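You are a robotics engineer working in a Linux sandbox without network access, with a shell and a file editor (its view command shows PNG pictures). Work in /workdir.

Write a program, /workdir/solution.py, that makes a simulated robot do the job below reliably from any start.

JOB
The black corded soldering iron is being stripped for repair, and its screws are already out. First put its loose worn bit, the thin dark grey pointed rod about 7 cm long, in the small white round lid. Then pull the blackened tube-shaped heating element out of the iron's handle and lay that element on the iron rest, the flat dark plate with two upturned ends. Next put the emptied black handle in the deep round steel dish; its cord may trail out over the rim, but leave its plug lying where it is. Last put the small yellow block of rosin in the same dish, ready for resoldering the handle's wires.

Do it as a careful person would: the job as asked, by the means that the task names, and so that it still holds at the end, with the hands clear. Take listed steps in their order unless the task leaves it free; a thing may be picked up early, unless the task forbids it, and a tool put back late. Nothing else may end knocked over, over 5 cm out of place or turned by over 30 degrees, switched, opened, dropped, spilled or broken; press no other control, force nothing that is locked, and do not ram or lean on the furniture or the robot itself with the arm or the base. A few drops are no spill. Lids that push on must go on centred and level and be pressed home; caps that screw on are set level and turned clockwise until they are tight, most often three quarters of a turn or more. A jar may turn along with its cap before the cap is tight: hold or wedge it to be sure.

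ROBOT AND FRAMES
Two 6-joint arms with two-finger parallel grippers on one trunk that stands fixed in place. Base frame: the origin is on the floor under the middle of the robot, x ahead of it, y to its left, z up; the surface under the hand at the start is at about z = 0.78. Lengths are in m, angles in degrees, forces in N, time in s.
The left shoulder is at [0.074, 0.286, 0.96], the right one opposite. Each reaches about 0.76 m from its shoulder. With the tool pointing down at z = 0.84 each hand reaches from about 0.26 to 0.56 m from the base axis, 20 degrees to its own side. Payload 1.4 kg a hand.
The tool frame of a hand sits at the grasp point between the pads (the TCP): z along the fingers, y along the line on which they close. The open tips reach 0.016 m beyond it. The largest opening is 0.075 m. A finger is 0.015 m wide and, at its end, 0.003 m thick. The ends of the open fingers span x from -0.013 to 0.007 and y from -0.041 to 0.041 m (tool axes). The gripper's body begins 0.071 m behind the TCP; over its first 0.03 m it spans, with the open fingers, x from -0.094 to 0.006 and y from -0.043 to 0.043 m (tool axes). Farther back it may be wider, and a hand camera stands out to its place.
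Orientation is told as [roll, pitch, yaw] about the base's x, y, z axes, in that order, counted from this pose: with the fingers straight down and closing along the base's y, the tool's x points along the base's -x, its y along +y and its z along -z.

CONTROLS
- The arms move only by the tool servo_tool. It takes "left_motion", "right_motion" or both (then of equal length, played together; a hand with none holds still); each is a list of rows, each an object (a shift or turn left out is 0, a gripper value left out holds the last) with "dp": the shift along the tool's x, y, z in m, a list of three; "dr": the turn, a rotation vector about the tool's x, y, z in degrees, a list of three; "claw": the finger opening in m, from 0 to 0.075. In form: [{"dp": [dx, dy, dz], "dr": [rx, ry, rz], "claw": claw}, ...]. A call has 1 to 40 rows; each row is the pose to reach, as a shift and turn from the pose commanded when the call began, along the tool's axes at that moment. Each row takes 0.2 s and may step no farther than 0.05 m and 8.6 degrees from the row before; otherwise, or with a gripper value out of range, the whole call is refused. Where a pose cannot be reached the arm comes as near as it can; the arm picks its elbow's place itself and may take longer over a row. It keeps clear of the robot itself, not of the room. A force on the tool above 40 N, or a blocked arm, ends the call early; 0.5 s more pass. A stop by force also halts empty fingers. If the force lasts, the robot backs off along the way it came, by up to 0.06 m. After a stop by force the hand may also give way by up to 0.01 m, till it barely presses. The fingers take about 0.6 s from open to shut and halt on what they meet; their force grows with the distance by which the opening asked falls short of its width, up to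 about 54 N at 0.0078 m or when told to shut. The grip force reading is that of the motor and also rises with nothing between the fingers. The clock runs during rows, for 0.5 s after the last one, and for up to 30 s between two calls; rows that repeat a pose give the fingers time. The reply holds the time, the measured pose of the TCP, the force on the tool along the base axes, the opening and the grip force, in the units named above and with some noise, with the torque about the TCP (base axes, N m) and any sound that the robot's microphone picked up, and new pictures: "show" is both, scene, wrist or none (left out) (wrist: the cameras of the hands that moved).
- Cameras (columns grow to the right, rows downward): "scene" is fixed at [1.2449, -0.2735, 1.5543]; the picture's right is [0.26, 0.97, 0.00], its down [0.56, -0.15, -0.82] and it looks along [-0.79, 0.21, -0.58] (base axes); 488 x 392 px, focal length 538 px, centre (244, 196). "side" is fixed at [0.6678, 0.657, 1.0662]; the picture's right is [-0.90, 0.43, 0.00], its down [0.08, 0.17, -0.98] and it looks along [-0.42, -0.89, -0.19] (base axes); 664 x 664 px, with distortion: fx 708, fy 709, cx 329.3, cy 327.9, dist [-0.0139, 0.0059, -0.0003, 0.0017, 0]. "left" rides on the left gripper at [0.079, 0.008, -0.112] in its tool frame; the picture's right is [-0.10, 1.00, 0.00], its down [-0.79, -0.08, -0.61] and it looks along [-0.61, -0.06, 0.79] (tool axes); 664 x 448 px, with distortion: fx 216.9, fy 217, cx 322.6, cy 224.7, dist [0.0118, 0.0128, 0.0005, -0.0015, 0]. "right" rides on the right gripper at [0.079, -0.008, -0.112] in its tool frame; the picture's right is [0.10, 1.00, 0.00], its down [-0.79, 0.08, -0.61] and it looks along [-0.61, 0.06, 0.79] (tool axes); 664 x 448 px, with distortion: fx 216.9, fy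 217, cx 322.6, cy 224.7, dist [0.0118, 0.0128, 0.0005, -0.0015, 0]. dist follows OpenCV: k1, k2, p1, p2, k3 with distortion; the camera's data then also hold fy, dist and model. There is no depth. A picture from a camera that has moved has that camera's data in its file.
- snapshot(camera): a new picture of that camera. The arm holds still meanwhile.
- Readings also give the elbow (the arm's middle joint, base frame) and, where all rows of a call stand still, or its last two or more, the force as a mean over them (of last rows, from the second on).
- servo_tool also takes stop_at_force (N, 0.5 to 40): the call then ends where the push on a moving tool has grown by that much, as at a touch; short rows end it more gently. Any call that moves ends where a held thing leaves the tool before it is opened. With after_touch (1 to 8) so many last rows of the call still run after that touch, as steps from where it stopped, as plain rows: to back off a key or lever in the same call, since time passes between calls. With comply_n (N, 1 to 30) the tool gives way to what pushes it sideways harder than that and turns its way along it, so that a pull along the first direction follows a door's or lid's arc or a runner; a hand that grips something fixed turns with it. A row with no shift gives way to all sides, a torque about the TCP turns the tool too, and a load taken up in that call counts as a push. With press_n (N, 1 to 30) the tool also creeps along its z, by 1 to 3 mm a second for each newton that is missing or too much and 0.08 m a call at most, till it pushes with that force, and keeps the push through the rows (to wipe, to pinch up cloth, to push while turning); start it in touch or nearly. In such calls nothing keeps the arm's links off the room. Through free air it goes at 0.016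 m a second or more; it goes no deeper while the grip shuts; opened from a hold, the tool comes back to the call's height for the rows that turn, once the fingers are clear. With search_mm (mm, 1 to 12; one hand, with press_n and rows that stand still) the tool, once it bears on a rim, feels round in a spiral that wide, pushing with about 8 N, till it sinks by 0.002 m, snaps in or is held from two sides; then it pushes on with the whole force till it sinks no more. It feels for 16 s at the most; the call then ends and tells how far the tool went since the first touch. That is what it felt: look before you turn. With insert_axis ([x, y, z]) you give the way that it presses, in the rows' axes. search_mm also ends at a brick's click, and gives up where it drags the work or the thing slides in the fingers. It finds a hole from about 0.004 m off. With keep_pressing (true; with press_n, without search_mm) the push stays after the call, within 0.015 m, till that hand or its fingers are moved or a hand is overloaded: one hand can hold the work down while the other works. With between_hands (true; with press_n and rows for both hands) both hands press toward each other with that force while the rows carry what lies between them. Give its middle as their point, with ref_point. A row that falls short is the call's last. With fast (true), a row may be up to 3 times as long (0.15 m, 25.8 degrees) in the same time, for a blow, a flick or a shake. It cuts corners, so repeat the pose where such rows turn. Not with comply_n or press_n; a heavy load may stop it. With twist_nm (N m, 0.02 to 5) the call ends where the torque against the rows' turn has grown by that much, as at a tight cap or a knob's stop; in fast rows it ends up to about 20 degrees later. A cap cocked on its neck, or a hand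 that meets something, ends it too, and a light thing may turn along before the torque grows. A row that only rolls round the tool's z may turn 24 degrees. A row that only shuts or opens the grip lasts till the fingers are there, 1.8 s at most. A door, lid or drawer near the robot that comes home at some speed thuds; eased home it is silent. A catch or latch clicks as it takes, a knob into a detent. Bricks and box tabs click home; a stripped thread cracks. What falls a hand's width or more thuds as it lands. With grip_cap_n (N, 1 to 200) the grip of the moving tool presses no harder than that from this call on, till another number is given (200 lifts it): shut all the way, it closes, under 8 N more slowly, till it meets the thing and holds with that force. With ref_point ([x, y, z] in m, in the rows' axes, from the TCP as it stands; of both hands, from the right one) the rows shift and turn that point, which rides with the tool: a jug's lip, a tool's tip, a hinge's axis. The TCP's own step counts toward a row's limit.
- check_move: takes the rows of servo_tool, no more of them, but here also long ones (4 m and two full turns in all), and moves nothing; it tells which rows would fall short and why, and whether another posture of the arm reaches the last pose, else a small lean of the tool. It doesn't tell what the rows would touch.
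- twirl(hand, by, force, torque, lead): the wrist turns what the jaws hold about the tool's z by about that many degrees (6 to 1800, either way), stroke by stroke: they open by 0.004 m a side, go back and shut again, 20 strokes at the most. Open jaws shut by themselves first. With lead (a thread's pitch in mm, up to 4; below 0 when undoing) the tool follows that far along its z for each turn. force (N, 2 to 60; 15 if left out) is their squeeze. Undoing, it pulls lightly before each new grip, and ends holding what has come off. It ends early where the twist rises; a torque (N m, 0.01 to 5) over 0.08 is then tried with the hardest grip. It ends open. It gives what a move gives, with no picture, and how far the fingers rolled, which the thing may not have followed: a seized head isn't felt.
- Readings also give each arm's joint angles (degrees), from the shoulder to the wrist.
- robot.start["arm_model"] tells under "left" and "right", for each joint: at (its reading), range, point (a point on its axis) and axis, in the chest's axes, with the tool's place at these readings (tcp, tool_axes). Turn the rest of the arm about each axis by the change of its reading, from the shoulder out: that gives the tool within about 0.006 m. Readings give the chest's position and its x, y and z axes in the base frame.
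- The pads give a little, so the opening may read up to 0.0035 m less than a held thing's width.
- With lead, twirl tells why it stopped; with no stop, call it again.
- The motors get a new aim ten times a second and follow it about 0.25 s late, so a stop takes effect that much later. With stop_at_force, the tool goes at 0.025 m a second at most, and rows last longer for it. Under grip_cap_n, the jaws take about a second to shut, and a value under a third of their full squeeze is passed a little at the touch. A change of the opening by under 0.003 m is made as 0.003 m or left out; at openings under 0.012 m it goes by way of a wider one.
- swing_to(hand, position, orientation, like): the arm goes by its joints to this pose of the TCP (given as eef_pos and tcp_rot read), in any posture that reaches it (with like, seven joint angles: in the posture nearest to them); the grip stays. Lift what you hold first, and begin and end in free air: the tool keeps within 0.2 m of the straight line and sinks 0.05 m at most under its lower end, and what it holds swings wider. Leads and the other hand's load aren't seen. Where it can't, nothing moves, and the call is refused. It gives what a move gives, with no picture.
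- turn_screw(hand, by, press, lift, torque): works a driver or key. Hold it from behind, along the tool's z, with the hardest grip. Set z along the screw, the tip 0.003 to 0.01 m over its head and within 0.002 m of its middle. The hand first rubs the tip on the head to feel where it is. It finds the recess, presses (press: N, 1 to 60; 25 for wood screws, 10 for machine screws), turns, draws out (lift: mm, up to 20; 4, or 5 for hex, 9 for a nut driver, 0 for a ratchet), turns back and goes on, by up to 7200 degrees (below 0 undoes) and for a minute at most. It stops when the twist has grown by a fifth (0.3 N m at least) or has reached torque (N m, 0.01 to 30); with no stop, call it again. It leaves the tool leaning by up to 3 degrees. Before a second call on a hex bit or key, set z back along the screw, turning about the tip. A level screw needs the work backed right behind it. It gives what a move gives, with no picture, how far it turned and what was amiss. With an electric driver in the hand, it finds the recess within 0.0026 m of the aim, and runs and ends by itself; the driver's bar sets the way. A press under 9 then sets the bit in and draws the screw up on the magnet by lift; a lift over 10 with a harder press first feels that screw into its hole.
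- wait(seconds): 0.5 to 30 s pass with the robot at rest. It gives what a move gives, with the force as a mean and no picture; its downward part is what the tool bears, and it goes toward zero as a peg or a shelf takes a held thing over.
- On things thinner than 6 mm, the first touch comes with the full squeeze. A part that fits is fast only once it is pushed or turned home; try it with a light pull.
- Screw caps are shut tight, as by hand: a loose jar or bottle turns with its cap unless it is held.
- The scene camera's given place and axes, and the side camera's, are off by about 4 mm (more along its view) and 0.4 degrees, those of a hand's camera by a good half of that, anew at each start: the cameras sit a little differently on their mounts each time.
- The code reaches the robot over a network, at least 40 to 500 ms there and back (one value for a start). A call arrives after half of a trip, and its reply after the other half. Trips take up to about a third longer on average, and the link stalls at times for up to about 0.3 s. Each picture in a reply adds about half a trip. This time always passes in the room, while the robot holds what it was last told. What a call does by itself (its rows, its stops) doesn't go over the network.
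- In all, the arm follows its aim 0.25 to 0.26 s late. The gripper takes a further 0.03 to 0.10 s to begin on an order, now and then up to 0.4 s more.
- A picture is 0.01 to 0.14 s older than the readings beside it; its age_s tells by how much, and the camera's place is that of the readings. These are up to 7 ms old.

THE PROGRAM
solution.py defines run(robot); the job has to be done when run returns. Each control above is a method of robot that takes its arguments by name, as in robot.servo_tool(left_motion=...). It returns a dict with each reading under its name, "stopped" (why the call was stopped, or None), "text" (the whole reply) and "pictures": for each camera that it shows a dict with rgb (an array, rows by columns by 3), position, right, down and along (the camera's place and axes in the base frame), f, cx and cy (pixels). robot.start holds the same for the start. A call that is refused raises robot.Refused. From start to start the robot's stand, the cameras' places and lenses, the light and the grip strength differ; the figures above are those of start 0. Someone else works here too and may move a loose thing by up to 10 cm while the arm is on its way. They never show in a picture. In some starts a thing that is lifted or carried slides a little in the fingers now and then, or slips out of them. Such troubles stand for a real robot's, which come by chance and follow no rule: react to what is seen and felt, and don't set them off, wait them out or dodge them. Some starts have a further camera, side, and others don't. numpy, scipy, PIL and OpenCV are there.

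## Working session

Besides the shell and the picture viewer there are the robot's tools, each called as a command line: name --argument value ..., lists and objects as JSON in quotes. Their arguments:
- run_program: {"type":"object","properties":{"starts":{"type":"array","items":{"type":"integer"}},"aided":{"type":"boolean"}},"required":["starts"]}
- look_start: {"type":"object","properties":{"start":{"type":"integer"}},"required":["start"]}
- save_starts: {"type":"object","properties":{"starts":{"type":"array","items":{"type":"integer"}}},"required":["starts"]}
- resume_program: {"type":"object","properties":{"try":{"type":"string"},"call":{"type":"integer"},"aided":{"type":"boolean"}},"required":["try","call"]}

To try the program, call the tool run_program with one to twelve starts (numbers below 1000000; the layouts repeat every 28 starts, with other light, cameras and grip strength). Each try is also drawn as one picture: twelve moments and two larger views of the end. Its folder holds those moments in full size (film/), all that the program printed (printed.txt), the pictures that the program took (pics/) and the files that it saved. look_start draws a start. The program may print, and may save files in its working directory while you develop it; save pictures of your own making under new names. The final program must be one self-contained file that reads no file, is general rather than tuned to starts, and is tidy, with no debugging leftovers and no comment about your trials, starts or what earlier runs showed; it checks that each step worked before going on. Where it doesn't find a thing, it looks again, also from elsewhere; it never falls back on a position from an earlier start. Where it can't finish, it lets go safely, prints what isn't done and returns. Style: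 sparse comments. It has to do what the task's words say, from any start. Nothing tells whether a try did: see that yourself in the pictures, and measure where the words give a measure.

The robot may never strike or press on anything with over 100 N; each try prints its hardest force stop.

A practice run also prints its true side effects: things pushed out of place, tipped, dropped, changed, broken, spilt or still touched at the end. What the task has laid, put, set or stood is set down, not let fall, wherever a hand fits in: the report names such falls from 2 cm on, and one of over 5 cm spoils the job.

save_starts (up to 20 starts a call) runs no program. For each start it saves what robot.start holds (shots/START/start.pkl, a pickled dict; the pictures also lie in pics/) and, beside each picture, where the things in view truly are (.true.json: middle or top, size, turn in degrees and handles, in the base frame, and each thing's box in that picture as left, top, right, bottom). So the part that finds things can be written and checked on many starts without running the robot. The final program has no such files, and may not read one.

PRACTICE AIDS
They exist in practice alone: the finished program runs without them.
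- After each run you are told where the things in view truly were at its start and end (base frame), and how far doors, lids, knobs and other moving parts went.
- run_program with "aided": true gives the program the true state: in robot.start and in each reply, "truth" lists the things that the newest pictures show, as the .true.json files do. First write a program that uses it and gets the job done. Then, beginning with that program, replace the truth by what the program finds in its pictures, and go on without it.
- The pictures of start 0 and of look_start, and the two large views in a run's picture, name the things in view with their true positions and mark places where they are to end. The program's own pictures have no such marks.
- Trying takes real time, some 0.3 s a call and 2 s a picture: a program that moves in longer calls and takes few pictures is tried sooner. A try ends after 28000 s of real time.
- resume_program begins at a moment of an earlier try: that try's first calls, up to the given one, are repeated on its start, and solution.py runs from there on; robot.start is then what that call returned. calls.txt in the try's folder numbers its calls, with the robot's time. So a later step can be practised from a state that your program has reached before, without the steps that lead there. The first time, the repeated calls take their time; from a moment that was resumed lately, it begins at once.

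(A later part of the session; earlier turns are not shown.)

```bash
cd /workdir; cat dev/src/b_view.py
```

```text
# ---------------------------------------------------------------- pictures and the bench's grain

MAP_ORIGIN = np.array([0.10, -0.52])
MAP_SIZE = (752, 1184)
MAP_STEP = 0.001
CELL = 8


def map_points(index, height=0.0):
    xy = MAP_ORIGIN + np.asarray(index) * MAP_STEP
    return np.concatenate([xy, np.full(xy.shape[:-1] + (1,), BENCH + height)], -1)


def blur(image, sigma):
    return cv2.GaussianBlur(image, (0, 0), sigma)


def disc(radius):
    return cv2.getStructuringElement(cv2.MORPH_ELLIPSE, (2 * radius + 1,) * 2)


def sample(image, pixels, border=0.0):
    """Bilinear look-up at an array of (column, row) positions."""
    flat = np.clip(pixels, -9, 9000).astype(np.float32).reshape(-1, 2)
    count = len(flat)
    grid = np.resize(flat, (count // 1024 + 1, 1024, 2))
    values = cv2.remap(image, grid, None, cv2.INTER_LINEAR, borderValue=border)
    return values.reshape((-1,) + image.shape[2:])[:count].reshape(pixels.shape[:-1] + image.shape[2:])


class View:
    """One picture, with the pose of its camera as told and as found."""

    def __init__(self, camera, picture):
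        self.camera = camera
        self.rgb = np.ascontiguousarray(picture["rgb"])
        self.focal = np.array([picture["f"], picture.get("fy", picture["f"])])
        self.centre = np.array([picture["cx"], picture["cy"]]) - 0.5
        self.dist = np.array(picture.get("dist", np.zeros(5)), float)
        self.told = frame_of_axes(picture["position"], [picture[k] for k in ("right", "down", "along")])
        self.pose = self.told.copy()
        self.clear = np.ones(self.rgb.shape[:2], np.uint8)
        self.located = False
        self.features = {}

    def pixels(self, local):
        x, y = np.moveaxis(local[..., :2] / np.maximum(local[..., 2:], 1e-3), -1, 0)
        k1, k2, p1, p2, k3 = self.dist
        r2 = np.minimum(x * x + y * y, 6)
        gain = 1 + r2 * (k1 + r2 * (k2 + r2 * k3))
        bent = np.stack([x * gain + 2 * p1 * x * y + p2 * (r2 + 2 * x * x),
                         y * gain + 2 * p2 * x * y + p1 * (r2 + 2 * y * y)], -1)
        return np.clip(bent * self.focal + self.centre, -5000, 5000)

    def local(self, points):
        return (points - self.pose[:3, 3]) @ self.pose[:3, :3]

    def project(self, points):
        return self.pixels(self.local(points))

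    def cover(self, parts, margin=0):
        """Mask of the pixels that convex parts (points in the base frame) cover."""
        mask = np.zeros(self.clear.shape, np.uint8)
        for part in parts:
            local = self.local(part)
            if local[:, 2].min() < 0.02:
                pairs = np.array(list(itertools.combinations(local, 2)))
                local = np.concatenate([pairs[:, 0] + t * (pairs[:, 1] - pairs[:, 0]) for t in np.linspace(0, 1, 9)])
                local = local[local[:, 2] > 0.02]
            if len(local) > 2:
                cv2.fillConvexPoly(mask, cv2.convexHull(np.round(self.pixels(local)).astype(np.int32)), 1)
        return cv2.dilate(mask, disc(margin)) if margin else mask

    def plan_view(self, height=0.0, shrink=1):
        """Pixel positions of the map's points at a height over the bench, and the pixels a millimetre there."""
        rows, columns = (np.arange(n // CELL) * CELL + (CELL - 1) / 2 for n in MAP_SIZE)
        local = self.local(map_points(np.stack(np.meshgrid(rows, columns, indexing="ij"), -1), height))
        pixels = self.pixels(local).astype(np.float32)
        slope = np.stack([np.gradient(pixels, axis=0), np.gradient(pixels, axis=1)], -1) / CELL
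        size, area = (slope ** 2).sum((2, 3)), np.abs(np.linalg.det(slope))
        detail = np.sqrt(np.maximum(size - np.sqrt(np.maximum(size ** 2 - 4 * area ** 2, 0)), 0) / 2)
        detail[local[..., 2] < 0.01] = 0
        return cv2.resize(pixels, (MAP_SIZE[1] // shrink, MAP_SIZE[0] // shrink)), detail

    def rectify(self):
        """Lay the grain of the bench out flat, as the present pose sees it."""
        pixels, self.detail = self.plan_view()
        r, g, b = np.moveaxis(blur(self.rgb.astype(np.float32), 1.5) + 8, -1, 0)
        light = (r + g + b) / 3
        bench = (light > 50) & (light < 255) & ((2 * r > 1.08 * (g + b)) | (light > 150)) & (g - b < 0.25 * light)
        bench = cv2.erode(bench.astype(np.uint8) & self.clear, disc(2))
        seen = cv2.remap(bench, pixels, None, cv2.INTER_NEAREST) * (cv2.resize(self.detail, MAP_SIZE[::-1]) > 0.22)
        seen = seen.astype(np.float32)
        grey = cv2.remap(np.log(self.rgb[..., :2].astype(np.float32).mean(2) + 20), pixels, None, cv2.INTER_CUBIC)
        mean = lambda image, sigma: blur(image * seen, sigma) / (blur(seen, sigma) + 1e-6)
        grain = (mean(grey, 1) - mean(grey, 4)) * seen
        self.grain = (np.clip(grain / (np.sqrt(mean(grain ** 2, 6)) + 0.004), -2.5, 2.5) * 50 + 128.5).astype(np.uint8)
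        self.seen = cv2.resize(seen, self.detail.shape[::-1], interpolation=cv2.INTER_AREA)
        self.rectified_at = self.pose.copy()

    def on_bench(self, rays):
        """Where rays meet the bench, and how that changes with the camera's pose."""
        way = rays @ self.pose[:3, :3].T
        reach = way * ((BENCH - self.pose[2, 3]) / way[:, 2:])
        flatten = np.concatenate([np.tile(np.eye(2), (len(way), 1, 1)), -(way[:, :2] / way[:, 2:])[..., None]], 2)
        return self.pose[:2, 3] + reach[:, :2], np.concatenate([flatten, -flatten @ skew(reach)], 2)


class Link:
    """Spots of the bench's grain that two views share."""

    HALF = 16

    def __init__(self, a, b, reach):
        self.a, self.b = a, b
        shared = cv2.blur(a.seen, (4, 4)) * cv2.blur(b.seen, (4, 4)) > 0.55
        stride = int(np.clip(np.sqrt(shared.sum() / 130), 1, 4))
        spots = np.argwhere(shared[::stride, ::stride]) * stride * CELL
        pairs = np.array([p for p in (self.match(i, j, reach) for i, j in spots) if p]).reshape(-1, 4)
        self.count = 0
        if len(pairs) < 16:
            return
        _, agree = cv2.findHomography(pairs[:, :2].copy(), pairs[:, 2:].copy(), cv2.RANSAC, 1.2 + reach / 35)
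        if agree is None or agree.sum() < max(16, 0.3 * len(pairs)):
            return
        pairs = pairs[agree[:, 0] > 0]
        self.count = len(pairs)
        self.rays_a = moved(inverse(a.rectified_at), map_points(pairs[:, :2]))
        self.rays_b = moved(inverse(b.rectified_at), map_points(pairs[:, 2:]))
        cells = tuple((pairs[:, :2] // CELL).astype(int).T)
        coarse = [0.2 / np.maximum(v.detail[cells], 0.2) for v in (a, b)]
        self.sigma = MAP_STEP * np.sqrt(0.06 + coarse[0] ** 2 + coarse[1] ** 2) / self.heights()

    def heights(self):
        return self.a.pose[2, 3] + self.b.pose[2, 3] - 2 * BENCH

    def match(self, i, j, reach):
        half = self.HALF
        if not (half <= i < MAP_SIZE[0] - half and half <= j < MAP_SIZE[1] - half):
            return None
        top, left = max(i - half - reach, 0), max(j - half - reach, 0)
        c = cv2.matchTemplate(self.b.grain[top:i + half + reach + 1, left:j + half + reach + 1],
                              self.a.grain[i - half:i + half + 1, j - half:j + half + 1], cv2.TM_CCOEFF_NORMED)
        _, best, _, (v, u) = cv2.minMaxLoc(c)
        if best < 0.4 or not (0 < u < c.shape[0] - 1 and 0 < v < c.shape[1] - 1):
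            return None
        c = c[u - 1:u + 2, v - 1:v + 2]
        cross = (c[0, 0] + c[2, 2] - c[0, 2] - c[2, 0]) / 4
        bend = np.array([[c[0, 1] + c[2, 1] - 2 * best, cross], [cross, c[1, 0] + c[1, 2] - 2 * best]])
        if np.linalg.eigvalsh(bend)[1] > -0.012:
            return None
        du, dv = -np.linalg.solve(bend, [(c[2, 1] - c[0, 1]) / 2, (c[1, 2] - c[1, 0]) / 2])
        return i, j, top + half + u + du, left + half + v + dv

    def equations(self, robust):
        """Weighted misfits and their Jacobian by both poses; they do not change with the map's scale."""
        (at_a, by_a), (at_b, by_b) = self.a.on_bench(self.rays_a), self.b.on_bench(self.rays_b)
        misfit, jacobian = at_a - at_b, np.concatenate([by_a, -by_b], 2)
        jacobian[:, :, [2, 8]] -= misfit[..., None] / self.heights()
        weight = 1 / (self.sigma * self.heights())
        if robust:
            weight = weight / np.sqrt(1 + (misfit ** 2).sum(1) * weight ** 2 / 4)
        return (misfit * weight[:, None]).ravel(), (jacobian * weight[:, None, None]).reshape(-1, 12)


def adjust(views, links, prior):
    """Move the views so that their links agree; `prior` gives further misfits and their Jacobian."""
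    slot = {view: 6 * i for i, view in enumerate(views)}
    size = 6 * len(views)
    for step in range(6):
        misfit, jacobian = prior(views)
        normal, pull = np.zeros((size + 6, size + 6)), np.zeros(size + 6)
        normal[:size, :size], pull[:size] = jacobian.T @ jacobian, jacobian.T @ misfit
        for link in links:
            misfit, jacobian = link.equations(robust=step > 1)
            index = np.concatenate([slot.get(v, size) + np.arange(6) for v in (link.a, link.b)])
            normal[np.ix_(index, index)] += jacobian.T @ jacobian
            pull[index] += jacobian.T @ misfit
        for view, twist in zip(views, -np.linalg.solve(normal[:size, :size], pull[:size]).reshape(-1, 6)):
            view.pose = nudged(view.pose, twist)


def best_partners(view, others, count):
    shared = lambda o: (o.seen * view.seen * np.minimum(np.minimum(o.detail, view.detail), 0.8) ** 2).sum()
    return sorted((o for o in others if o is not view), key=shared, reverse=True)[:count]


def link_up(view, partners, reach):
    return [link for link in (Link(view, other, reach) for other in partners) if link.count]
```

```bash
cd /workdir; cat dev/src/c_shapes.py
```

```text
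# ---------------------------------------------------------------- outlines

def turned_parts(*profiles, axis=0, corners=20):
    """Convex solids of revolution from (place on the axis, radius) pairs in millimetres."""
    angle = np.arange(corners) * 2 * np.pi / corners
    rings = lambda profile: np.concatenate(
        [np.c_[np.full(corners, at), radius * np.cos(angle), radius * np.sin(angle)] for at, radius in profile])
    return [np.roll(rings(profile), axis, 1) / 1000 for profile in profiles]


class Shape:
    """Convex parts in a thing's own frame, and how the colour changes on stepping out of it."""

    def __init__(self, name, parts, cue, height=0.0, slope=0.0, symmetry=360, unseen=(), any_edge=0.0):
        self.name, self.parts, self.unseen = name, parts, list(unseen)
        self.cue, self.any_edge = np.array(cue, np.float32), any_edge
        self.height, self.slope, self.symmetry = height, slope, symmetry

    def lying(self, xy, yaw, floor=BENCH):
        return frame([xy[0], xy[1], floor + self.height], about("z", yaw) @ about("y", -self.slope))

    def solids(self, pose):
        return [moved(pose, part) for part in self.parts + self.unseen]

    def contrast(self, step):
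        value = step @ self.cue + self.any_edge * np.abs(step.mean(-1))
        return value / (np.abs(value) + 0.15)


def outline(project, solids, drawn, spacing):
    """Points on the joint silhouette of convex solids, with their outward normals in the picture."""
    hulls = []
    for solid in solids:
        pixels = project(solid)
        order = cv2.convexHull(pixels.astype(np.float32), returnPoints=False)[:, 0]
        edges = np.roll(pixels[order], -1, 0) - pixels[order]
        lengths = np.linalg.norm(edges, axis=1) + 1e-9
        hulls.append((solid[order], pixels[order], np.c_[edges[:, 1], -edges[:, 0]] / lengths[:, None], lengths))
    points, normals = [], []
    for k, (corners, _, outward, lengths) in enumerate(hulls[:drawn]):
        ends = np.cumsum(lengths)
        along = np.arange(spacing / 2, ends[-1], spacing)
        i = np.searchsorted(ends, along)
        share = 1 - (ends[i] - along) / lengths[i]
        on_edge = corners[i] + share[:, None] * (np.roll(corners, -1, 0)[i] - corners[i])
        probe = project(on_edge) + outward[i]
        keep = np.ones(len(probe), bool)
        for j, (_, pixels, facing, _) in enumerate(hulls):
            if j != k:
                keep &= (probe @ facing.T - (pixels * facing).sum(1)).max(1) > 0
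        points.append(on_edge[keep])
        normals.append(outward[i][keep])
    return np.concatenate(points), np.concatenate(normals)


def log_colour(view):
    if "log" not in view.features:
        view.features["log"] = np.log(blur(view.rgb.astype(np.float32), 0.6) + 15)
    return view.features["log"]


class Edges:
    """A shape's outline in some views, with the contrast found across it."""

    STEP = 0.5
    SPAN = 2

    def __init__(self, shape, pose, views, freedom, masks):
        gains, tables = [np.zeros((0, len(freedom)))], []
        solids = shape.solids(pose)
        found = []
        for view in views:
            if min(view.local(solid)[:, 2].min() for solid in solids) < 0.015:
                continue
            size = np.ptp(view.project(np.concatenate(solids)), axis=0).max()
            points, normals = outline(view.project, solids, len(shape.parts), np.clip(size / 45, 1.5, 5))
            pixels = view.project(points)
            keep = sample(masks.get(view, view.clear).astype(np.float32), pixels) > 0.99
            keep &= ((pixels > 4) & (pixels < np.array(view.clear.shape[::-1]) - 5)).all(1)
            if keep.any():
                points, normals, pixels = points[keep], normals[keep], pixels[keep]
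                stepped = [points + 0.01 * (t[:3] + np.cross(t[3:], points - pose[:3, 3])) for t in freedom]
                gains.append(np.stack([((view.project(p) - pixels) * normals).sum(1) * 100 for p in stepped], 1))
                found.append((view, pixels, normals))
        self.gain = np.concatenate(gains)
        self.reach = int(np.clip(1.5 * np.abs(self.gain).max(initial=0), 3, 50) / self.STEP)
        offsets = np.arange(-self.reach - self.SPAN, self.reach + self.SPAN + 1) * self.STEP
        for view, pixels, normals in found:
            colours = sample(log_colour(view), pixels[:, None] + offsets[:, None] * normals[:, None], np.nan)
            tables.append(np.nan_to_num(shape.contrast(colours[:, 2 * self.SPAN:] - colours[:, :-2 * self.SPAN])))
        self.table = np.concatenate(tables) if tables else np.zeros((0, 2 * self.reach + 1))

    def values(self, amounts):
        index = np.clip(amounts @ self.gain.T / self.STEP + self.reach, 1, 2 * self.reach - 1)
        nearest, rows = np.round(index).astype(int), np.arange(len(self.table))
        before, here, after = (self.table[rows, nearest + k] for k in (-1, 0, 1))
        part = index - nearest
        return here + part * (after - before) / 2 + (part ** 2 + 0.25) * (after + before - 2 * here) / 2

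    def best(self):
        """The amounts of each freedom, from -1 to 1, that lay the outline on the most contrast."""
        rng = np.random.default_rng(0)
        best, spread = np.zeros(self.gain.shape[1]), 1.0
        for count in (700, 200, 120, 80, 80):
            tries = np.clip(best + spread * np.r_[[0 * best], rng.uniform(-1, 1, (count, len(best)))], -1, 1)
            worth = self.values(tries).sum(1) - 0.2 * (tries ** 2).sum(1)
            best, spread = tries[worth.argmax()], spread * 0.42
        return best

    def support(self):
        """Mean contrast of the outline, and that of its weakest side."""
        if len(self.table) < 12:
            return 0.0, 0.0
        values = self.table[:, self.reach - 1:self.reach + 2].max(1)
        lean = self.gain[:, :2] / (np.linalg.norm(self.gain[:, :2], axis=1, keepdims=True) + 1e-9)
        sides = [np.maximum(sign * lean[:, k], 0) ** 4 for k in range(lean.shape[1]) for sign in (1, -1)]
        return values.mean(), min((values @ w / w.sum() for w in sides if w.sum() > 1.5), default=0.0)


def on_level(shift, degrees):
    """Freedom to slide and turn on a level support."""
    def freedom(pose):
        along = about("z", heading(pose))
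        return [np.r_[along[:, k] * shift, 0, 0, 0] for k in (0, 1)] + [np.r_[0, 0, 0, UP * np.radians(degrees)]] * (degrees > 0)
    return freedom


def in_space(shift, degrees):
    """Freedom to shift any way and to swing the long axis."""
    def freedom(pose):
        return ([np.r_[pose[:3, k] * shift, 0, 0, 0] for k in range(3)]
                + [np.r_[0, 0, 0, pose[:3, k] * np.radians(degrees)] for k in (1, 2)] * (degrees > 0))
    return freedom


def fit(shape, pose, views, freedom, masks=None, scales=(1, 0.4, 0.15)):
    """Lay a shape's outline on the pictures; gives the pose and a score from 0 to 1."""
    for scale in scales:
        twists = np.array(freedom(pose)) * scale
        edges = Edges(shape, pose, views, twists, masks or {})
        if len(edges.table) < 12:
            return pose, 0.0
        pose = nudged(pose, edges.best() @ twists)
    mean, weakest = Edges(shape, pose, views, np.array(freedom(pose)) * 0.01, masks or {}).support()
    return pose, (mean + weakest) / 2


def candidates(shape, views, count, near=None, radius=0.16):
    """Likely poses of a shape on the bench, from the edges that the views show from above."""
    shrink = 2
    field, weight = 0, 0.15
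    for view in views:
        pixels, detail = view.plan_view(shape.height, shrink)
        image = blur(cv2.remap(log_colour(view) @ shape.cue, pixels, None, cv2.INTER_LINEAR), 0.7)
        slope = cv2.Sobel(image, -1, 1, 0, scale=0.25) * 1j + cv2.Sobel(image, -1, 0, 1, scale=0.25)
        good = cv2.erode(cv2.remap(view.clear, pixels, None, cv2.INTER_NEAREST), disc(2))
        good = good * np.clip(cv2.resize(detail, good.shape[::-1]) - 0.15, 0, 0.6)
        field, weight = field + good * slope / (np.abs(slope) + 0.15), weight + good
    field = field / weight
    width = np.ptp(np.concatenate(shape.parts)[:, 1]) / (MAP_STEP * shrink)
    field = [blur(part.astype(np.float32), np.clip(width / 14, 0.3, 1.3)) for part in (field.real, field.imag)]
    rows, columns = field[0].shape
    pad = 80
    field = [np.pad(part, pad) for part in field]
    from_above = lambda points: points[:, :2] / (MAP_STEP * shrink)
    points, normals = outline(from_above, shape.parts, len(shape.parts), 1.0)
    stride = max(1, len(points) // 60)
    points, normals = from_above(points[::stride]), normals[::stride]
    best, best_yaw = np.full((rows, columns), -1, np.float32), np.zeros((rows, columns))
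    for yaw in np.arange(0, shape.symmetry, 6):
        spin = about("z", yaw)[:2, :2]
        total = np.zeros((rows, columns), np.float32)
        for (i, j), normal in zip(np.round(points @ spin.T).astype(int) + pad, normals @ spin.T):
            for part, share in zip(field, normal):
                cv2.scaleAdd(part[i:i + rows, j:j + columns], share, total, total)
        best_yaw[total > best] = yaw
        best = np.maximum(best, total)
    peaks = np.argwhere(best == cv2.dilate(best, disc(6)))
    places = map_points(peaks * shrink + (shrink - 1) / 2)[:, :2]
    wanted = (np.abs(places - WORK_MIDDLE) < WORK_HALF).all(1)
    if near is not None:
        wanted &= np.linalg.norm(places - near[:2], axis=1) < radius
    order = [k for k in np.argsort(-best[tuple(peaks.T)]) if wanted[k]][:count]
    return [shape.lying(places[k], best_yaw[tuple(peaks[k])]) for k in order]


WORK_MIDDLE, WORK_HALF = np.array([0.44, 0.05]), np.array([0.28, 0.45])

DARK, YELLOW, WHITE, STEEL = (2.0, -1.0, 0.0), (1.0, -2.0, 1.0), (1.0, -1.0, -1.0), (2.0, -1.0, -1.0)

BIT_PARTS = turned_parts([(-36, 3.5), (24, 3.5), (36, 0.8)], corners=12)
HANDLE_PARTS = turned_parts([(-62.5, 10.5), (-59, 11.5), (-20, 12.2), (32, 12.2)], [(32, 12.2), (43, 14.5)],
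                            [(43, 14.5), (50, 17.5)], [(50, 21), (62.5, 21)])
ELEMENT_PARTS = turned_parts([(-38.5, 18), (-37, 18)], [(-37, 6.6), (46.5, 6.6)])
ELEMENT_STUB = turned_parts([(-46.5, 7), (-38.5, 7)])
ELEMENT_SEAT = frame([0.1013, 0, 0])
CORD_STUB = turned_parts([(-80, 3), (-62.5, 4.5)], corners=8)

BIT = Shape("bit", BIT_PARTS, DARK, 0.0035)
IRON = Shape("iron", HANDLE_PARTS + [moved(ELEMENT_SEAT, ELEMENT_PARTS[1])], DARK, 0.016, 4, unseen=CORD_STUB)
HANDLE = Shape("handle", HANDLE_PARTS, DARK, 0.016, 4, unseen=CORD_STUB)
ELEMENT = Shape("element", ELEMENT_PARTS[1:], DARK, 0.012, -8, unseen=ELEMENT_PARTS[:1] + ELEMENT_STUB)
ROSIN = Shape("rosin", [box((-0.0175, 0.0175), (-0.02, 0.02), (-0.008, 0.008))], YELLOW, 0.008, symmetry=180)
LID = Shape("lid", turned_parts([(-10, 40), (0, 43)], axis=2, corners=40), WHITE, 0.01, symmetry=1)
DISH = Shape("dish", turned_parts([(0, 74)], axis=2, corners=48), STEEL, 0.042, symmetry=1, any_edge=0.5)
REST = Shape("rest", [box((-0.075, 0.075), (-0.035, 0.035), (-0.002, 0))], DARK, 0.002, symmetry=180,
             unseen=[np.r_[box((x - 0.005, x + 0.005), (s * 0.013, s * 0.016), (0,)),
                           box((x - 0.005, x + 0.005), (s * 0.029, s * 0.032), (0.034,))]
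                     for x in (-0.058, 0.058) for s in (1, -1)])
FINGERTIPS = Shape(
    "fingertips",
    [np.array([[x, side * (37.8 + y), z] for x, z, thick in
               ((5, 16, 2.5), (-5.7, 16, 2.5), (6.5, -16, 7.9), (-31.5, -16, 4)) for y in (0, thick)]) / 1000
     for side in (1, -1)],
    (0.6, 0.4, 0.0), unseen=[box((-0.06, 0.012), (side * 0.03, side * 0.07), (-0.014, -0.06)) for side in (1, -1)])
```

```bash
cd /workdir; cat dev/src/d_rig.py; cat dev/lib.py; cat dev/t1.py; cat solution.py
```

```text
# ---------------------------------------------------------------- the robot

def line(start, end, stride, degrees=5.0):
    """Poses along a straight way, easing in and out."""
    twist = twist_between(start, end)
    distance, angle = apart(start, end)
    return [nudged(start, share * twist) for share in eased(max(distance / stride, angle / degrees))]


def eased(steps):
    count = int(np.ceil(1.5 * steps + 1e-6))
    t = np.arange(1, count + 1) / count
    return t * t * (3 - 2 * t)


class Hand:
    """An arm's readings, and the error in them that its camera has shown."""

    def __init__(self, name, start):
        self.name, self.side = name, SIDES[name]
        self.chain = Chain(start["arm_model"][name], start)
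        self.read(start)
        self.told_mount = inverse(self.told) @ View(name, start["pictures"][name]).told
        self.mount = self.told_mount.copy()
        self.offset, self.rest = np.zeros(6), np.zeros(6)
        self.sightings = []
        self.holding = self.in_hand = None

    def read(self, reply):
        get = lambda key: reply[f"{self.name}_{key}"]
        self.told = frame(get("eef_pos"), Rotation.from_euler("xyz", get("tcp_rot"), degrees=True).as_matrix() @ DOWN_TOOL)
        self.q = self.chain.solve(self.told, np.radians(get("joint angles"))[Chain.JOINTS])[0][0]
        self.opening, self.force = get("grip_width"), np.array(get("contact_force"))

    def true_poses(self, q):
        return [nudged(pose, self.rest) for pose in self.chain.forward(q + self.offset)[0]]

    @property
    def pose(self):
        return self.true_poses(self.q)[0]

    def joints_for(self, poses, seed=None):
        """Joint readings at which the tool truly is at these poses, and the room left to the limits."""
        poses = np.array(poses).reshape(-1, 4, 4)
        poses[:, :3, 3] -= self.rest[:3]
        poses[:, :3, :3] = turn(-self.rest[3:]) @ poses[:, :3, :3]
        q, met = self.chain.solve(poses, seed)
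        return q - self.offset, np.where(met, self.chain.margin(q - self.offset), -90)

    def learn(self, view):
        """Take the error of the readings from a located picture: joint offsets, and what they leave over."""
        told, true = view.told @ inverse(self.told_mount), view.pose @ inverse(self.mount)
        q = self.chain.solve(told, self.chain.guess(told[None]))[0]
        weight = np.array([1, 1, 1, 0.2, 0.2, 0.2])
        self.sightings.append((self.chain.forward(q)[1][0] * weight[:, None], twist_between(told, true) * weight))
        gains, errors = (np.concatenate(column) for column in zip(*self.sightings))
        self.offset = np.linalg.solve(gains.T @ gains + 0.002 * np.eye(6), gains.T @ errors)
        self.rest = twist_between(self.chain.forward(q + self.offset)[0][0], true)

    def solids(self, with_camera=True):
        """Convex pieces of the gripper and the arm where they are now."""
        parts = [moved(self.pose, part) for part in hand_parts(self.opening) + CAMERA_PARTS * with_camera]
        _, _, points, axes = self.chain.forward(self.q + self.offset)
        joints = [points[0, 0] - 0.04 * UP, *points[0, 1:4], points[0, 5]]
        ball = box((-1, 1), (-1, 1), (-1, 1)) * 0.036
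        parts += [np.r_[a + ball, b + ball] for a, b in zip(joints, joints[1:])]
        outward = axes[0, 4] * np.sign(axes[0, 4] @ (points[0, 4] - points[0, 5]))
        return parts + [np.r_[points[0, 4] + 0.8 * ball, points[0, 4] + 0.04 * outward + 0.8 * ball]]


class Rig:
    """Moves the hands by their true poses and takes located pictures."""

    def __init__(self, robot):
        self.robot = robot
        self.hands = {name: Hand(name, robot.start) for name in SIDES}
        self.fixed, self.keyframes = {}, []

    def other(self, hand):
        return next(h for h in self.hands.values() if h is not hand)

    def servo(self, rows, **options):
        reply = self.robot.servo_tool(**{f"{hand.name}_motion": part for hand, part in rows.items()}, **options)
        for hand in self.hands.values():
            hand.read(reply)
        return reply["stopped"]

    def play(self, joints, claw=None, **options):
        """Run through joint readings (a path for each hand); gives why it stopped early, if it did."""
        paths = {hand: hand.chain.forward(q)[0] for hand, q in joints.items()}
        count = max(map(len, paths.values()))
        for first in range(0, count, 40):
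            rows = {}
            for hand, path in paths.items():
                steps = [inverse(hand.told) @ path[min(k, len(path) - 1)] for k in range(first, min(first + 40, count))]
                rows[hand] = [{"dp": step[:3, 3].tolist(), "dr": np.degrees(turn_of(step[:3, :3])).tolist()} for step in steps]
                if claw is not None:
                    rows[hand][0]["claw"] = float(claw)
            stopped = self.servo(rows, **options)
            if stopped:
                return stopped
        return None

    def follow(self, hand, poses, claw=None, **options):
        q, room = hand.joints_for(poses, hand.q)
        if room.min() < -3:
            raise Setback(f"the {hand.name} arm cannot follow its way")
        return self.play({hand: q}, claw, **options)

    def slide(self, hand, goal, stride=0.02, claw=None, **options):
        return self.follow(hand, line(hand.pose, goal, stride), claw, **options)

    def settle(self, hand, goal, within=0.0012):
        for _ in range(3):
            distance, angle = apart(hand.pose, goal)
            if distance < within and angle < 1:
                break
            if self.slide(hand, goal):
                break

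    def swing_path(self, hand, goal, stride):
        """Joint readings to a pose: the TCP goes straight where it can while the joints turn evenly."""
        start, end = hand.pose, hand.joints_for(goal)[0][0]
        steps = max(apart(start, goal)[0] / stride, np.degrees(np.abs(end - hand.q)).sum() / 10, apart(start, goal)[1] / 4.5)
        shares = eased(steps)[:, None]
        even = hand.q + shares * (end - hand.q)
        poses = np.array(hand.true_poses(even))
        poses[:, :3, 3] = start[:3, 3] + shares * (goal[:3, 3] - start[:3, 3])
        straight, room = hand.joints_for(poses, even)
        return straight if room.min() > min(0, room[0]) - 1 else even

    def grip(self, hand, opening, **options):
        return self.servo({hand: [{"claw": float(opening)}] * 3}, **options)

    def view_of(self, camera, picture):
        view = View(camera, picture)
        if camera in self.hands:
            hand = self.hands[camera]
            told = view.told @ inverse(hand.told_mount)
            view.pose = hand.true_poses(hand.chain.solve(told, hand.q)[0])[0] @ hand.mount
        elif camera in self.fixed:
            view.pose, view.located = self.fixed[camera].pose.copy(), True
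        view.clear = 1 - view.cover([s for h in self.hands.values() for s in h.solids(h.name != camera)], 7)
        return view

    def snap(self, camera):
        return self.view_of(camera, self.robot.snapshot(camera=camera)["pictures"][camera])

    def look(self, hand):
        """A picture from a hand's camera, located on the bench's grain where enough of that shows."""
        view = self.snap(hand.name)
        expected = view.pose.copy()
        view.rectify()
        weights = np.diag([100.0] * 3 + [30.0] * 3)
        prior = lambda _: (weights @ twist_between(expected, view.pose), weights)
        for reach in (20, 5):
            links = link_up(view, best_partners(view, self.keyframes, 3), reach)
            if not links:
                view.pose = expected
                return view
            adjust([view], links, prior)
            view.rectify()
        distance, angle = apart(expected, view.pose)
        if distance > 0.03 or angle > 8:
            view.pose = expected
            return view
        view.located = True
        hand.learn(view)
        known = np.max([k.seen * k.detail for k in self.keyframes], 0)
        if sum(link.count for link in links) > 150 and (view.seen * view.detail > 1.6 * known + 0.1).sum() > 150:
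            self.keyframes.append(view)
        return view

    def survey_prior(self, views):
        misfit, jacobian = np.zeros((len(views), 6)), np.zeros((6 * len(views),) * 2)
        for k, view in enumerate(views):
            gain = np.eye(6)
            if view.camera in self.hands:
                hand = self.hands[view.camera]
                tool = view.pose @ inverse(hand.mount)
                error = twist_between(view.told @ inverse(hand.told_mount), tool)
                gain[:3, 3:] = -skew(tool[:3, 3] - view.pose[:3, 3])
                weights = np.diag([1 / 0.005] * 3 + [1 / 0.08] * 3)
            else:
                error = twist_between(view.told, view.pose)
                weights = np.eye(6) / 0.005
                weights[:3, :3] = np.diag([1 / 0.003, 1 / 0.003, 1 / 0.007]) @ view.told[:3, :3].T
            misfit[k] = weights @ error
            jacobian[6 * k:6 * k + 6, 6 * k:6 * k + 6] = weights @ gain
        return misfit.ravel(), jacobian

    def map_bench(self, views):
        """Set the cameras' mounts by the fingertips, then locate all the views together."""
        for hand in self.hands.values():
            own = [View(hand.name, {**picture_of(v), "position": hand.told_mount[:3, 3],
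                                    **dict(zip(("right", "down", "along"), hand.told_mount[:3, :3].T))})
                   for v in views if v.camera == hand.name]
            tips, score = fit(FINGERTIPS, frame(), own, in_space(0.006, 0), scales=(1, 0.6, 0.3, 0.1))
            if score > 0.4:
                hand.mount = inverse(tips) @ hand.told_mount
        for reach in (55, 16, 4):
            for view in views:
                view.rectify()
            pairs = {frozenset((v, o)): (v, o) for v in views for o in best_partners(v, views, 3)}
            links = [link for a, b in pairs.values() for link in link_up(a, [b], reach)]
            adjust(views, links, self.survey_prior)
        for view in views:
            view.rectify()
            view.located = any(view in (link.a, link.b) for link in links)
            if view.camera not in self.hands:
                self.fixed[view.camera] = view
            elif view.located:
                self.hands[view.camera].learn(view)
        self.keyframes = [view for view in views if view.located]


def picture_of(view):
    return {"rgb": view.rgb, "f": view.focal[0], "fy": view.focal[1], "cx": view.centre[0] + 0.5,
            "cy": view.centre[1] + 0.5, "dist": view.dist}
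import glob,pickle,json,time,sys
for f in sorted(glob.glob('/workdir/dev/src/*.py')): exec(compile(open(f).read(),f,'exec'))
np.set_printoptions(suppress=True,linewidth=220,legacy='1.25',precision=4)
def start(s): return pickle.load(open(f'/workdir/shots/{s}/start.pkl','rb'))
def truth(s):
    T={}
    for f in glob.glob(f'/workdir/shots/{s%4}/pics/*.true.json'):
        for t in json.load(open(f))['things']: T[t['name']]=t
    return T
def draw(view,items,K=3,size=(480,360),centre=None,gamma=0.7):
    c=view.project((items[0][1][:3,3] if centre is None else centre)[None])[0]
    A=np.array([[K,0,size[0]/2-K*c[0]],[0,K,size[1]/2-K*c[1]]])
    im=cv2.warpAffine((255*(view.rgb[:,:,::-1]/255)**gamma).astype('u1'),A,size,flags=cv2.INTER_CUBIC)
    for shape,pose in items:
        P,N=outline(view.project,shape.solids(pose),len(shape.parts),6/K)
        for u in view.project(P)@A[:,:2].T+A[:,2]:
            cv2.circle(im,(int(round(u[0])),int(round(u[1]))),1,(0,255,0),-1)
    return im
def sheet(ims,cols,out='/workdir/dev/m1.png'):
    h=max(i.shape[0] for i in ims); w=max(i.shape[1] for i in ims)
    M=np.zeros((h*((len(ims)+cols-1)//cols),w*cols,3),np.uint8)
    for k,i in enumerate(ims): M[k//cols*h:k//cols*h+i.shape[0],k%cols*w:k%cols*w+i.shape[1]]=i
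    cv2.imwrite(out,M)
def label(im,t):
    cv2.putText(im,str(t),(4,16),0,0.5,(0,0,0),3); cv2.putText(im,str(t),(4,16),0,0.5,(0,255,255),1); return im
exec(open('/workdir/dev/lib.py').read())
class Fake: pass
TN={'bit':'old soldering bit','iron':'soldering iron','rosin':'block of rosin','lid':'cloudy tub lid','dish':'steel parts dish','rest':'soldering iron rest'}
out={}
for s in range(int(sys.argv[1]),int(sys.argv[2])):
    r=Fake(); r.start=start(s); t0=time.time()
    rig=Rig(r); V=[rig.view_of(c,p) for c,p in r.start['pictures'].items()]
    rig.map_bench(V); T=truth(s)
    print(s,'loc',[v.located for v in V],round(time.time()-t0,1))
    for sh in (BIT,IRON,ROSIN,LID,DISH,REST):
        t0=time.time()
        res=sorted([fit(sh,c,V,on_level(0.008,8 if sh.symmetry>1 else 0)) for c in candidates(sh,V,6)],key=lambda x:-x[1])
        p,sc=res[0]; tr=np.array(T[TN[sh.name]]['centre'])
        wrong=[round(float(b),2) for a,b in res if np.linalg.norm(a[:2,3]-tr[:2])>0.02]
        print('   ',sh.name.ljust(6),((p[:2,3]-tr[:2])*1000).round(1),round(heading(p),1),'score',round(float(sc),2),'wrong',wrong[:2],round(time.time()-t0,1))
import pickle
import numpy as np
from scipy.spatial.transform import Rotation as Rot
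R0=np.diag([-1.,1,-1])
LOG=[]
def rot(rpy): return Rot.from_euler('xyz',rpy,degrees=True).as_matrix()@R0
def run(robot):
    st={'r':robot.start}
    LOG.append(('start',None,dict(robot.start)))
    def pose(h):
        r=st['r']; return np.array(r[h+'_eef_pos']),rot(r[h+'_tcp_rot'])
    def go(h,p,R,show=None,claw=None,**kw):
        p0,Ra=pose(h)
        dp=Ra.T@(np.array(p)-p0); dr=np.degrees(Rot.from_matrix(Ra.T@R).as_rotvec())
        n=int(max(1,np.ceil(np.linalg.norm(dp)/0.025),np.ceil(np.linalg.norm(dr)/6)))
        rows=[{'dp':list(dp*(i+1)/n),'dr':list(dr*(i+1)/n)} for i in range(n)]
        if claw is not None:
            for w in rows: w['claw']=claw
        a={h+'_motion':rows}
        if show: a['show']=show
        r=robot.servo_tool(**a,**kw); st['r']=r
        LOG.append(('go',(h,np.array(p),R,a),dict(r)))
        p1,R1=pose(h)
        print(h,np.round(p,3),'err mm',np.round((p1-p)*1000,1),'deg',np.round(np.degrees(Rot.from_matrix(R1@R.T).as_rotvec()),2),r[h+'_contact_force'],r['stopped'],r['time_s'])
        return r
    try:
        print(robot.check_move(left_motion=[{'dp':[-0.5,0,0.1]}])['text'])
        r=go('left',[0.33,0.15,0.95],rot([0,0,0]),show='both'); print(r['text']); print(r.keys())
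        for h,p,e in [('left',[0.33,0.15,0.95],[0,0,0]),('left',[0.33,0.15,0.95],[0,0,0]),('left',[0.33,0.2,1.0],[0,25,0]),('left',[0.33,0.1,0.9],[0,0,0]),('left',[0.30,0.02,0.86],[0,0,0]),('left',[0.30,0.02,0.86],[0,0,0]),
                      ('left',[0.33,0.1,0.9],[0,0,-60]),('left',[0.45,0.12,0.87],[0,-20,-20]),('left',[0.35,0.22,0.87],[0,-20,0]),('left',[0.3,0.35,1.0],[0,0,0]),
                      ('right',[0.33,-0.15,1.0],[0,25,0]),('right',[0.31,-0.1,0.9],[0,0,-32]),('right',[0.31,-0.1,0.87],[0,-25,-32]),('right',[0.31,-0.1,0.92],[0,-25,40]),('right',[0.31,-0.1,0.92],[0,-25,90]),('right',[0.5,-0.06,0.92],[0,-25,30]),('right',[0.25,-0.18,0.87],[0,0,0])]:
            go(h,p,rot(e)); go(h,p,rot(e)); go(h,p,rot(e),show='wrist')
        r=robot.snapshot(camera='scene'); print(r['text'],r.keys()); LOG.append(('snap',None,dict(r)))
        r=robot.snapshot(camera='side'); LOG.append(('snap',None,dict(r)))
        r=go('right',[0.25,-0.18,0.87],rot([0,0,0]),claw=0.03,show='wrist'); print(r['text'])
        r=go('right',[0.25,-0.18,0.87],rot([0,0,0]),claw=0.0,show='wrist'); print(r['text'])
        r=robot.wait(seconds=1); print(r['text'])
        r=robot.snapshot(camera='right'); LOG.append(('snap',None,dict(r)))
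    finally:
        pickle.dump(LOG,open('log.pkl','wb'))
```

```bash
cd /workdir; ls runs/003_start0 runs/003_start0/*/ | head -80; cat runs/003_start0/printed.txt | head -90; cat start0/pics/000_scene.json; ls pics
```

```text
runs/003_start0:
calls.txt
film
film.png
log.pkl
pics
printed.txt
solution.py

runs/003_start0/film/:
00_0s.png
01_2s.png
02_13s.png
03_18s.png
04_23s.png
05_36s.png
06_41s.png
07_51s.png
08_59s.png
09_64s.png
10_70s.png
11_71s.png

runs/003_start0/pics/:
000_left.json
000_left.png
000_right.json
000_right.png
000_scene.json
000_scene.png
000_side.json
000_side.png
002_left.json
002_left.png
002_scene.json
002_scene.png
005_left.json
005_left.png
008_left.json
008_left.png
012_left.json
012_left.png
016_left.json
016_left.png
019_left.json
019_left.png
023_left.json
023_left.png
027_left.json
027_left.png
030_left.json
030_left.png
034_left.json
034_left.png
037_left.json
037_left.png
041_right.json
041_right.png
045_right.json
045_right.png
048_right.json
048_right.png
052_right.json
052_right.png
056_right.json
056_right.png
060_right.json
060_right.png
064_right.json
064_right.png
065_scene.json
065_scene.png
066_side.json
066_side.png
067_right.json
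067_right.png
068_right.json
068_right.png
070_right.json
070_right.png
left hand would fall short: row 1 (row 1: joint 4 at its end (1 is at the shoulder); short by 0.452 m and 0.0 degrees; no clear posture reaches the last pose from here)
left [0.33 0.15 0.95] err mm [-0.3  0.  -1.1] deg [ 0.6 -0.  -0.1] [3.2, -2.0, 2.0] None 2.0
time_s: 2.0
left_eef_pos: [0.3297, 0.15, 0.9489]
left_tcp_rot: [0.6, 0.0, -0.1]
left_contact_force: [3.2, -2.0, 2.0]
left_wrist_torque: [0.07, 0.08, 0.03]
left_grip_width: 0.0749
left_finger_force: 0.1
left_joint angles: [25.8, 17.1, 0.0, 91.9, 71.3, 90.5, 25.7]
left_elbow: [0.1481, 0.2581, 1.2123]
right_eef_pos: [0.3197, -0.2313, 1.0136]
right_tcp_rot: [0.5, -0.2, -0.1]
right_contact_force: [-0.8, -1.3, -0.5]
right_wrist_torque: [0.0, -0.03, 0.01]
right_grip_width: 0.0749
right_finger_force: 0.1
right_joint angles: [12.5, 8.8, 0.0, 87.5, 83.5, 89.5, 12.6]
right_elbow: [0.1191, -0.2871, 1.221]
left joints allow a turn about the tool's z of: [150.0, -90.0]
chest position: [-0.0001, -0.0001, 0.9599]
chest axes: [[1.0, 0.0, 0.0], [0.0, 1.0, 0.0], [0.0, 0.0, 1.0]]
dict_keys(['stopped', 'text', 'time_s', 'left_eef_pos', 'left_tcp_rot', 'left_contact_force', 'left_wrist_torque', 'left_grip_width', 'left_finger_force', 'left_joint angles', 'left_elbow', 'right_eef_pos', 'right_tcp_rot', 'right_contact_force', 'right_wrist_torque', 'right_grip_width', 'right_finger_force', 'right_joint angles', 'right_elbow', "left joints allow a turn about the tool's z of", 'chest position', 'chest axes', 'truth', 'pictures'])
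left [0.33 0.15 0.95] err mm [ 0.  -0.5 -1. ] deg [0.  0.2 0. ] [2.1, -0.6, 1.6] None 3.0
left [0.33 0.15 0.95] err mm [ 0.1  0.3 -0.8] deg [0.  0.2 0. ] [0.9, -1.5, -0.1] None 3.9
left [0.33 0.15 0.95] err mm [ 0.3  0.2 -0.1] deg [0. 0. 0.] [5.9, -3.0, 1.1] None 4.7
left [0.33 0.15 0.95] err mm [0.4 0.2 0.3] deg [-0.1 -0.1  0.1] [2.3, -1.6, 0.1] None 5.7
left [0.33 0.15 0.95] err mm [-0.4 -0.3  0.5] deg [-0.1 -0.2 -0. ] [4.7, -2.1, 1.8] None 6.5
left [0.33 0.15 0.95] err mm [-0.9  0.2  0.4] deg [-0.2  0.1  0. ] [-1.0, -0.6, -1.1] None 7.4
left [0.33 0.2  1.  ] err mm [ -1.7 -24.8 -24.4] deg [ -0.18 -13.6    0.16] [-4.4, 0.7, -2.3] None 8.7
left [0.33 0.2  1.  ] err mm [ -1.5 -24.2 -24.5] deg [ -0.18 -13.6    0.16] [-1.9, 0.1, 0.7] None 9.6
left [0.33 0.2  1.  ] err mm [ -1.8 -23.8 -24.9] deg [ -0.17 -13.     0.26] [-2.9, -0.5, -0.9] None 10.5
left [0.33 0.1  0.9 ] err mm [ 0.8 -1.6  2.8] deg [-0.7  0.1 -0.4] [0.1, 0.7, 1.1] None 12.2
left [0.33 0.1  0.9 ] err mm [0.  0.  0.6] deg [-0.1  0.2  0. ] [1.5, 0.3, 1.0] None 13.1
left [0.33 0.1  0.9 ] err mm [-0.1  0.4 -1.4] deg [-0.1  0.   0. ] [4.0, -1.6, 1.4] None 13.9
left [0.3  0.02 0.86] err mm [-2.5  2.9 -0.6] deg [ 0.1  0.4 -0.1] [-3.5, 4.3, -0.6] None 15.5
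left [0.3  0.02 0.86] err mm [ 1.7 -0.4 -0.8] deg [ 0.  -0.1  0.3] [-3.6, 3.9, -0.1] None 16.3
left [0.3  0.02 0.86] err mm [ 1.1 -1.4 -0.5] deg [ 0.1 -0.3  0.2] [-1.0, 0.9, -0.6] None 17.2
left [0.3  0.02 0.86] err mm [ 0.2 -0.1 -0.4] deg [0.3 0.  0.1] [-1.8, 2.9, 0.2] None 18.1
left [0.3  0.02 0.86] err mm [ 0.5 -0.4 -0.4] deg [0.2 0.  0. ] [0.7, 0.0, 0.1] None 19.0
left [0.3  0.02 0.86] err mm [-0.7  0.9 -2.4] deg [ 0.1  0.2 -0.1] [2.6, -3.2, -0.8] None 19.9
left [0.33 0.1  0.9 ] err mm [ 0.  -2.2 -2.1] deg [-0.04 -0.14 -0.1 ] [1.6, -1.4, 0.2] None 22.6
left [0.33 0.1  0.9 ] err mm [-0.5 -0.4 -0.3] deg [ 0.   0.  -0.2] [2.6, -3.0, -0.2] None 23.5
left [0.33 0.1  0.9 ] err mm [-0.5  0.7  0.3] deg [ 0.17  0.1  -0.  ] [-1.8, 1.4, -1.1] None 24.3
left [0.45 0.12 0.87] err mm [-0.8 -0.1  9.1] deg [-0.68 -0.49 -0.67] [3.5, -1.4, 1.3] None 26.7
left [0.45 0.12 0.87] err mm [-1.   1.5 -2. ] deg [0.08 0.5  0.17] [-1.7, 1.8, 1.4] None 27.5
left [0.45 0.12 0.87] err mm [ 0.   1.1 -1.7] deg [0.24 0.12 0.37] [-1.6, 0.2, -0.4] None 28.4
left [0.35 0.22 0.87] err mm [ 1.3 -3.7 -4.3] deg [ 0.28  0.4  -0.4 ] [4.1, -2.3, 0.2] None 30.3
left [0.35 0.22 0.87] err mm [1.6 0.7 0.2] deg [-0.09 -0.5   0.37] [3.4, -2.6, -0.3] None 31.2
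left [0.35 0.22 0.87] err mm [0.5 0.5 0.8] deg [-0.09 -0.5   0.37] [3.2, -1.4, 0.3] None 32.0
left [0.3  0.35 1.  ] err mm [-3.1  0.6  1.1] deg [ 0.   0.  -0.2] [-3.6, -0.6, -2.2] None 34.4
left [0.3  0.35 1.  ] err mm [ 0.5  0.8 -0.2] deg [0.  0.4 0. ] [-3.9, -0.9, -2.9] None 35.3
left [0.3  0.35 1.  ] err mm [ 0.9  0.7 -0.2] deg [0.  0.3 0. ] [0.6, 0.0, -0.9] None 36.1
right [ 0.33 -0.15  1.  ] err mm [ -9.1 -66.9   9.6] deg [  0.06 -20.4   -0.22] [-4.7, -2.5, -3.1] None 37.3
right [ 0.33 -0.15  1.  ] err mm [ -8.9 -66.2   8.2] deg [  0.14 -20.1   -0.35] [-4.1, -0.9, -2.2] None 38.1
right [ 0.33 -0.15  1.  ] err mm [ -9.4 -63.8   7.7] deg [  0.26 -19.9   -0.28] [-4.3, -1.9, -2.2] None 39.0
right [ 0.31 -0.1   0.9 ] err mm [0.6 3.4 3.4] deg [0.88 0.28 0.2 ] [0.1, -1.3, 0.8] None 41.1
right [ 0.31 -0.1   0.9 ] err mm [0.7 0.2 0. ] deg [-0.14 -0.03 -0.2 ] [0.6, -0.4, 1.6] None 42.0
right [ 0.31 -0.1   0.9 ] err mm [-0.1 -0.1 -1. ] deg [-0.08  0.05 -0.1 ] [0.6, -0.7, 1.6] None 42.9
right [ 0.31 -0.1   0.87] err mm [-1.8 -0.1 -5.2] deg [-0.67  1.    0.3 ] [3.8, 2.8, -0.5] None 44.6
right [ 0.31 -0.1   0.87] err mm [ 0.1  0.  -0.6] deg [-0.03 -0.22 -0.16] [3.8, 5.2, -0.6] None 45.5
right [ 0.31 -0.1   0.87] err mm [ 0.6 -0.4  0.4] deg [ 0.05 -0.27 -0.32] [0.3, 0.6, -0.6] None 46.3
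right [ 0.31 -0.1   0.92] err mm [-2.1 -0.3 -2.5] deg [-0.19  0.23  0.1 ] [-1.4, 0.4, -2.0] None 49.6
right [ 0.31 -0.1   0.92] err mm [0.1 0.1 1.1] deg [-0.13  0.02  0.06] [-1.8, 0.0, -1.6] None 50.5
right [ 0.31 -0.1   0.92] err mm [0.1 0.2 1.1] deg [-0.13  0.02  0.06] [-0.8, 1.6, -1.8] None 51.4
right [ 0.31 -0.1   0.92] err mm [ 0.1 -0.4  1.9] deg [ 0.51 -0.99  0.13] [-4.0, -0.2, -0.7] None 53.9
right [ 0.31 -0.1   0.92] err mm [0.2 0.3 0.9] deg [-0.2   0.18  0.08] [-2.4, -1.1, 0.6] None 54.8
right [ 0.31 -0.1   0.92] err mm [0.7 0.5 1.2] deg [0.1  0.27 0.03] [-1.3, -0.1, 0.4] None 55.6
right [ 0.5  -0.06  0.92] err mm [-1.9  1.7  2.7] deg [ 0.69 -0.29  0.51] [-9.6, -5.0, -3.0] None 58.6
right [ 0.5  -0.06  0.92] err mm [ 1.  -0.1 -0.5] deg [0. 0. 0.] [-9.7, -5.0, -2.3] None 59.4
right [ 0.5  -0.06  0.92] err mm [ 0.9  0.2 -0.2] deg [ 0.08  0.05 -0.06] [-2.7, -1.4, -0.7] None 60.3
right [ 0.25 -0.18  0.87] err mm [ 0.3  0.  -2.4] deg [-0.8  0.1  0. ] [3.3, 1.6, -0.1] None 63.4
right [ 0.25 -0.18  0.87] err mm [-0.2  0.  -0.5] deg [-0.1  0.3 -0.4] [3.7, 1.9, -1.0] None 64.3
right [ 0.25 -0.18  0.87] err mm [-0.2  0.   0.6] deg [ 0.2 -0.1 -0.2] [4.6, 3.7, -0.3] None 65.2
taken dict_keys(['stopped', 'text', 'taken', 'truth', 'pictures'])
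right [ 0.25 -0.18  0.87] err mm [-0.5  0.3  0.6] deg [ 0.1 -0.  -0.1] [-0.2, 0.1, -0.3] None 67.1
time_s: 67.1
left_eef_pos: [0.301, 0.3508, 1.0]
left_tcp_rot: [0.0, 0.2, 0.0]
left_contact_force: [0.6, 0.1, 0.1]
left_wrist_torque: [0.05, 0.02, 0.01]
left_grip_width: 0.0749
left_finger_force: 0.0
left_joint angles: [-10.1, 4.1, 0.0, 95.9, 80.2, 90.0, -10.1]
left_elbow: [0.0977, 0.307, 1.2231]
right_eef_pos: [0.2495, -0.1797, 0.8706]
right_tcp_rot: [0.1, 0.0, -0.1]
right_contact_force: [-0.2, 0.1, -0.3]
right_wrist_torque: [0.02, 0.0, 0.0]
right_grip_width: 0.0304
{"position": [1.2449, -0.2735, 1.5543], "right": [0.2617, 0.9652, 0.0], "down": [0.5566, -0.1509, -0.8169], "along": [-0.7885, 0.2138, -0.5767], "f": 538.5, "cx": 244.0, "cy": 196.0, "age_s": 0.093}
```

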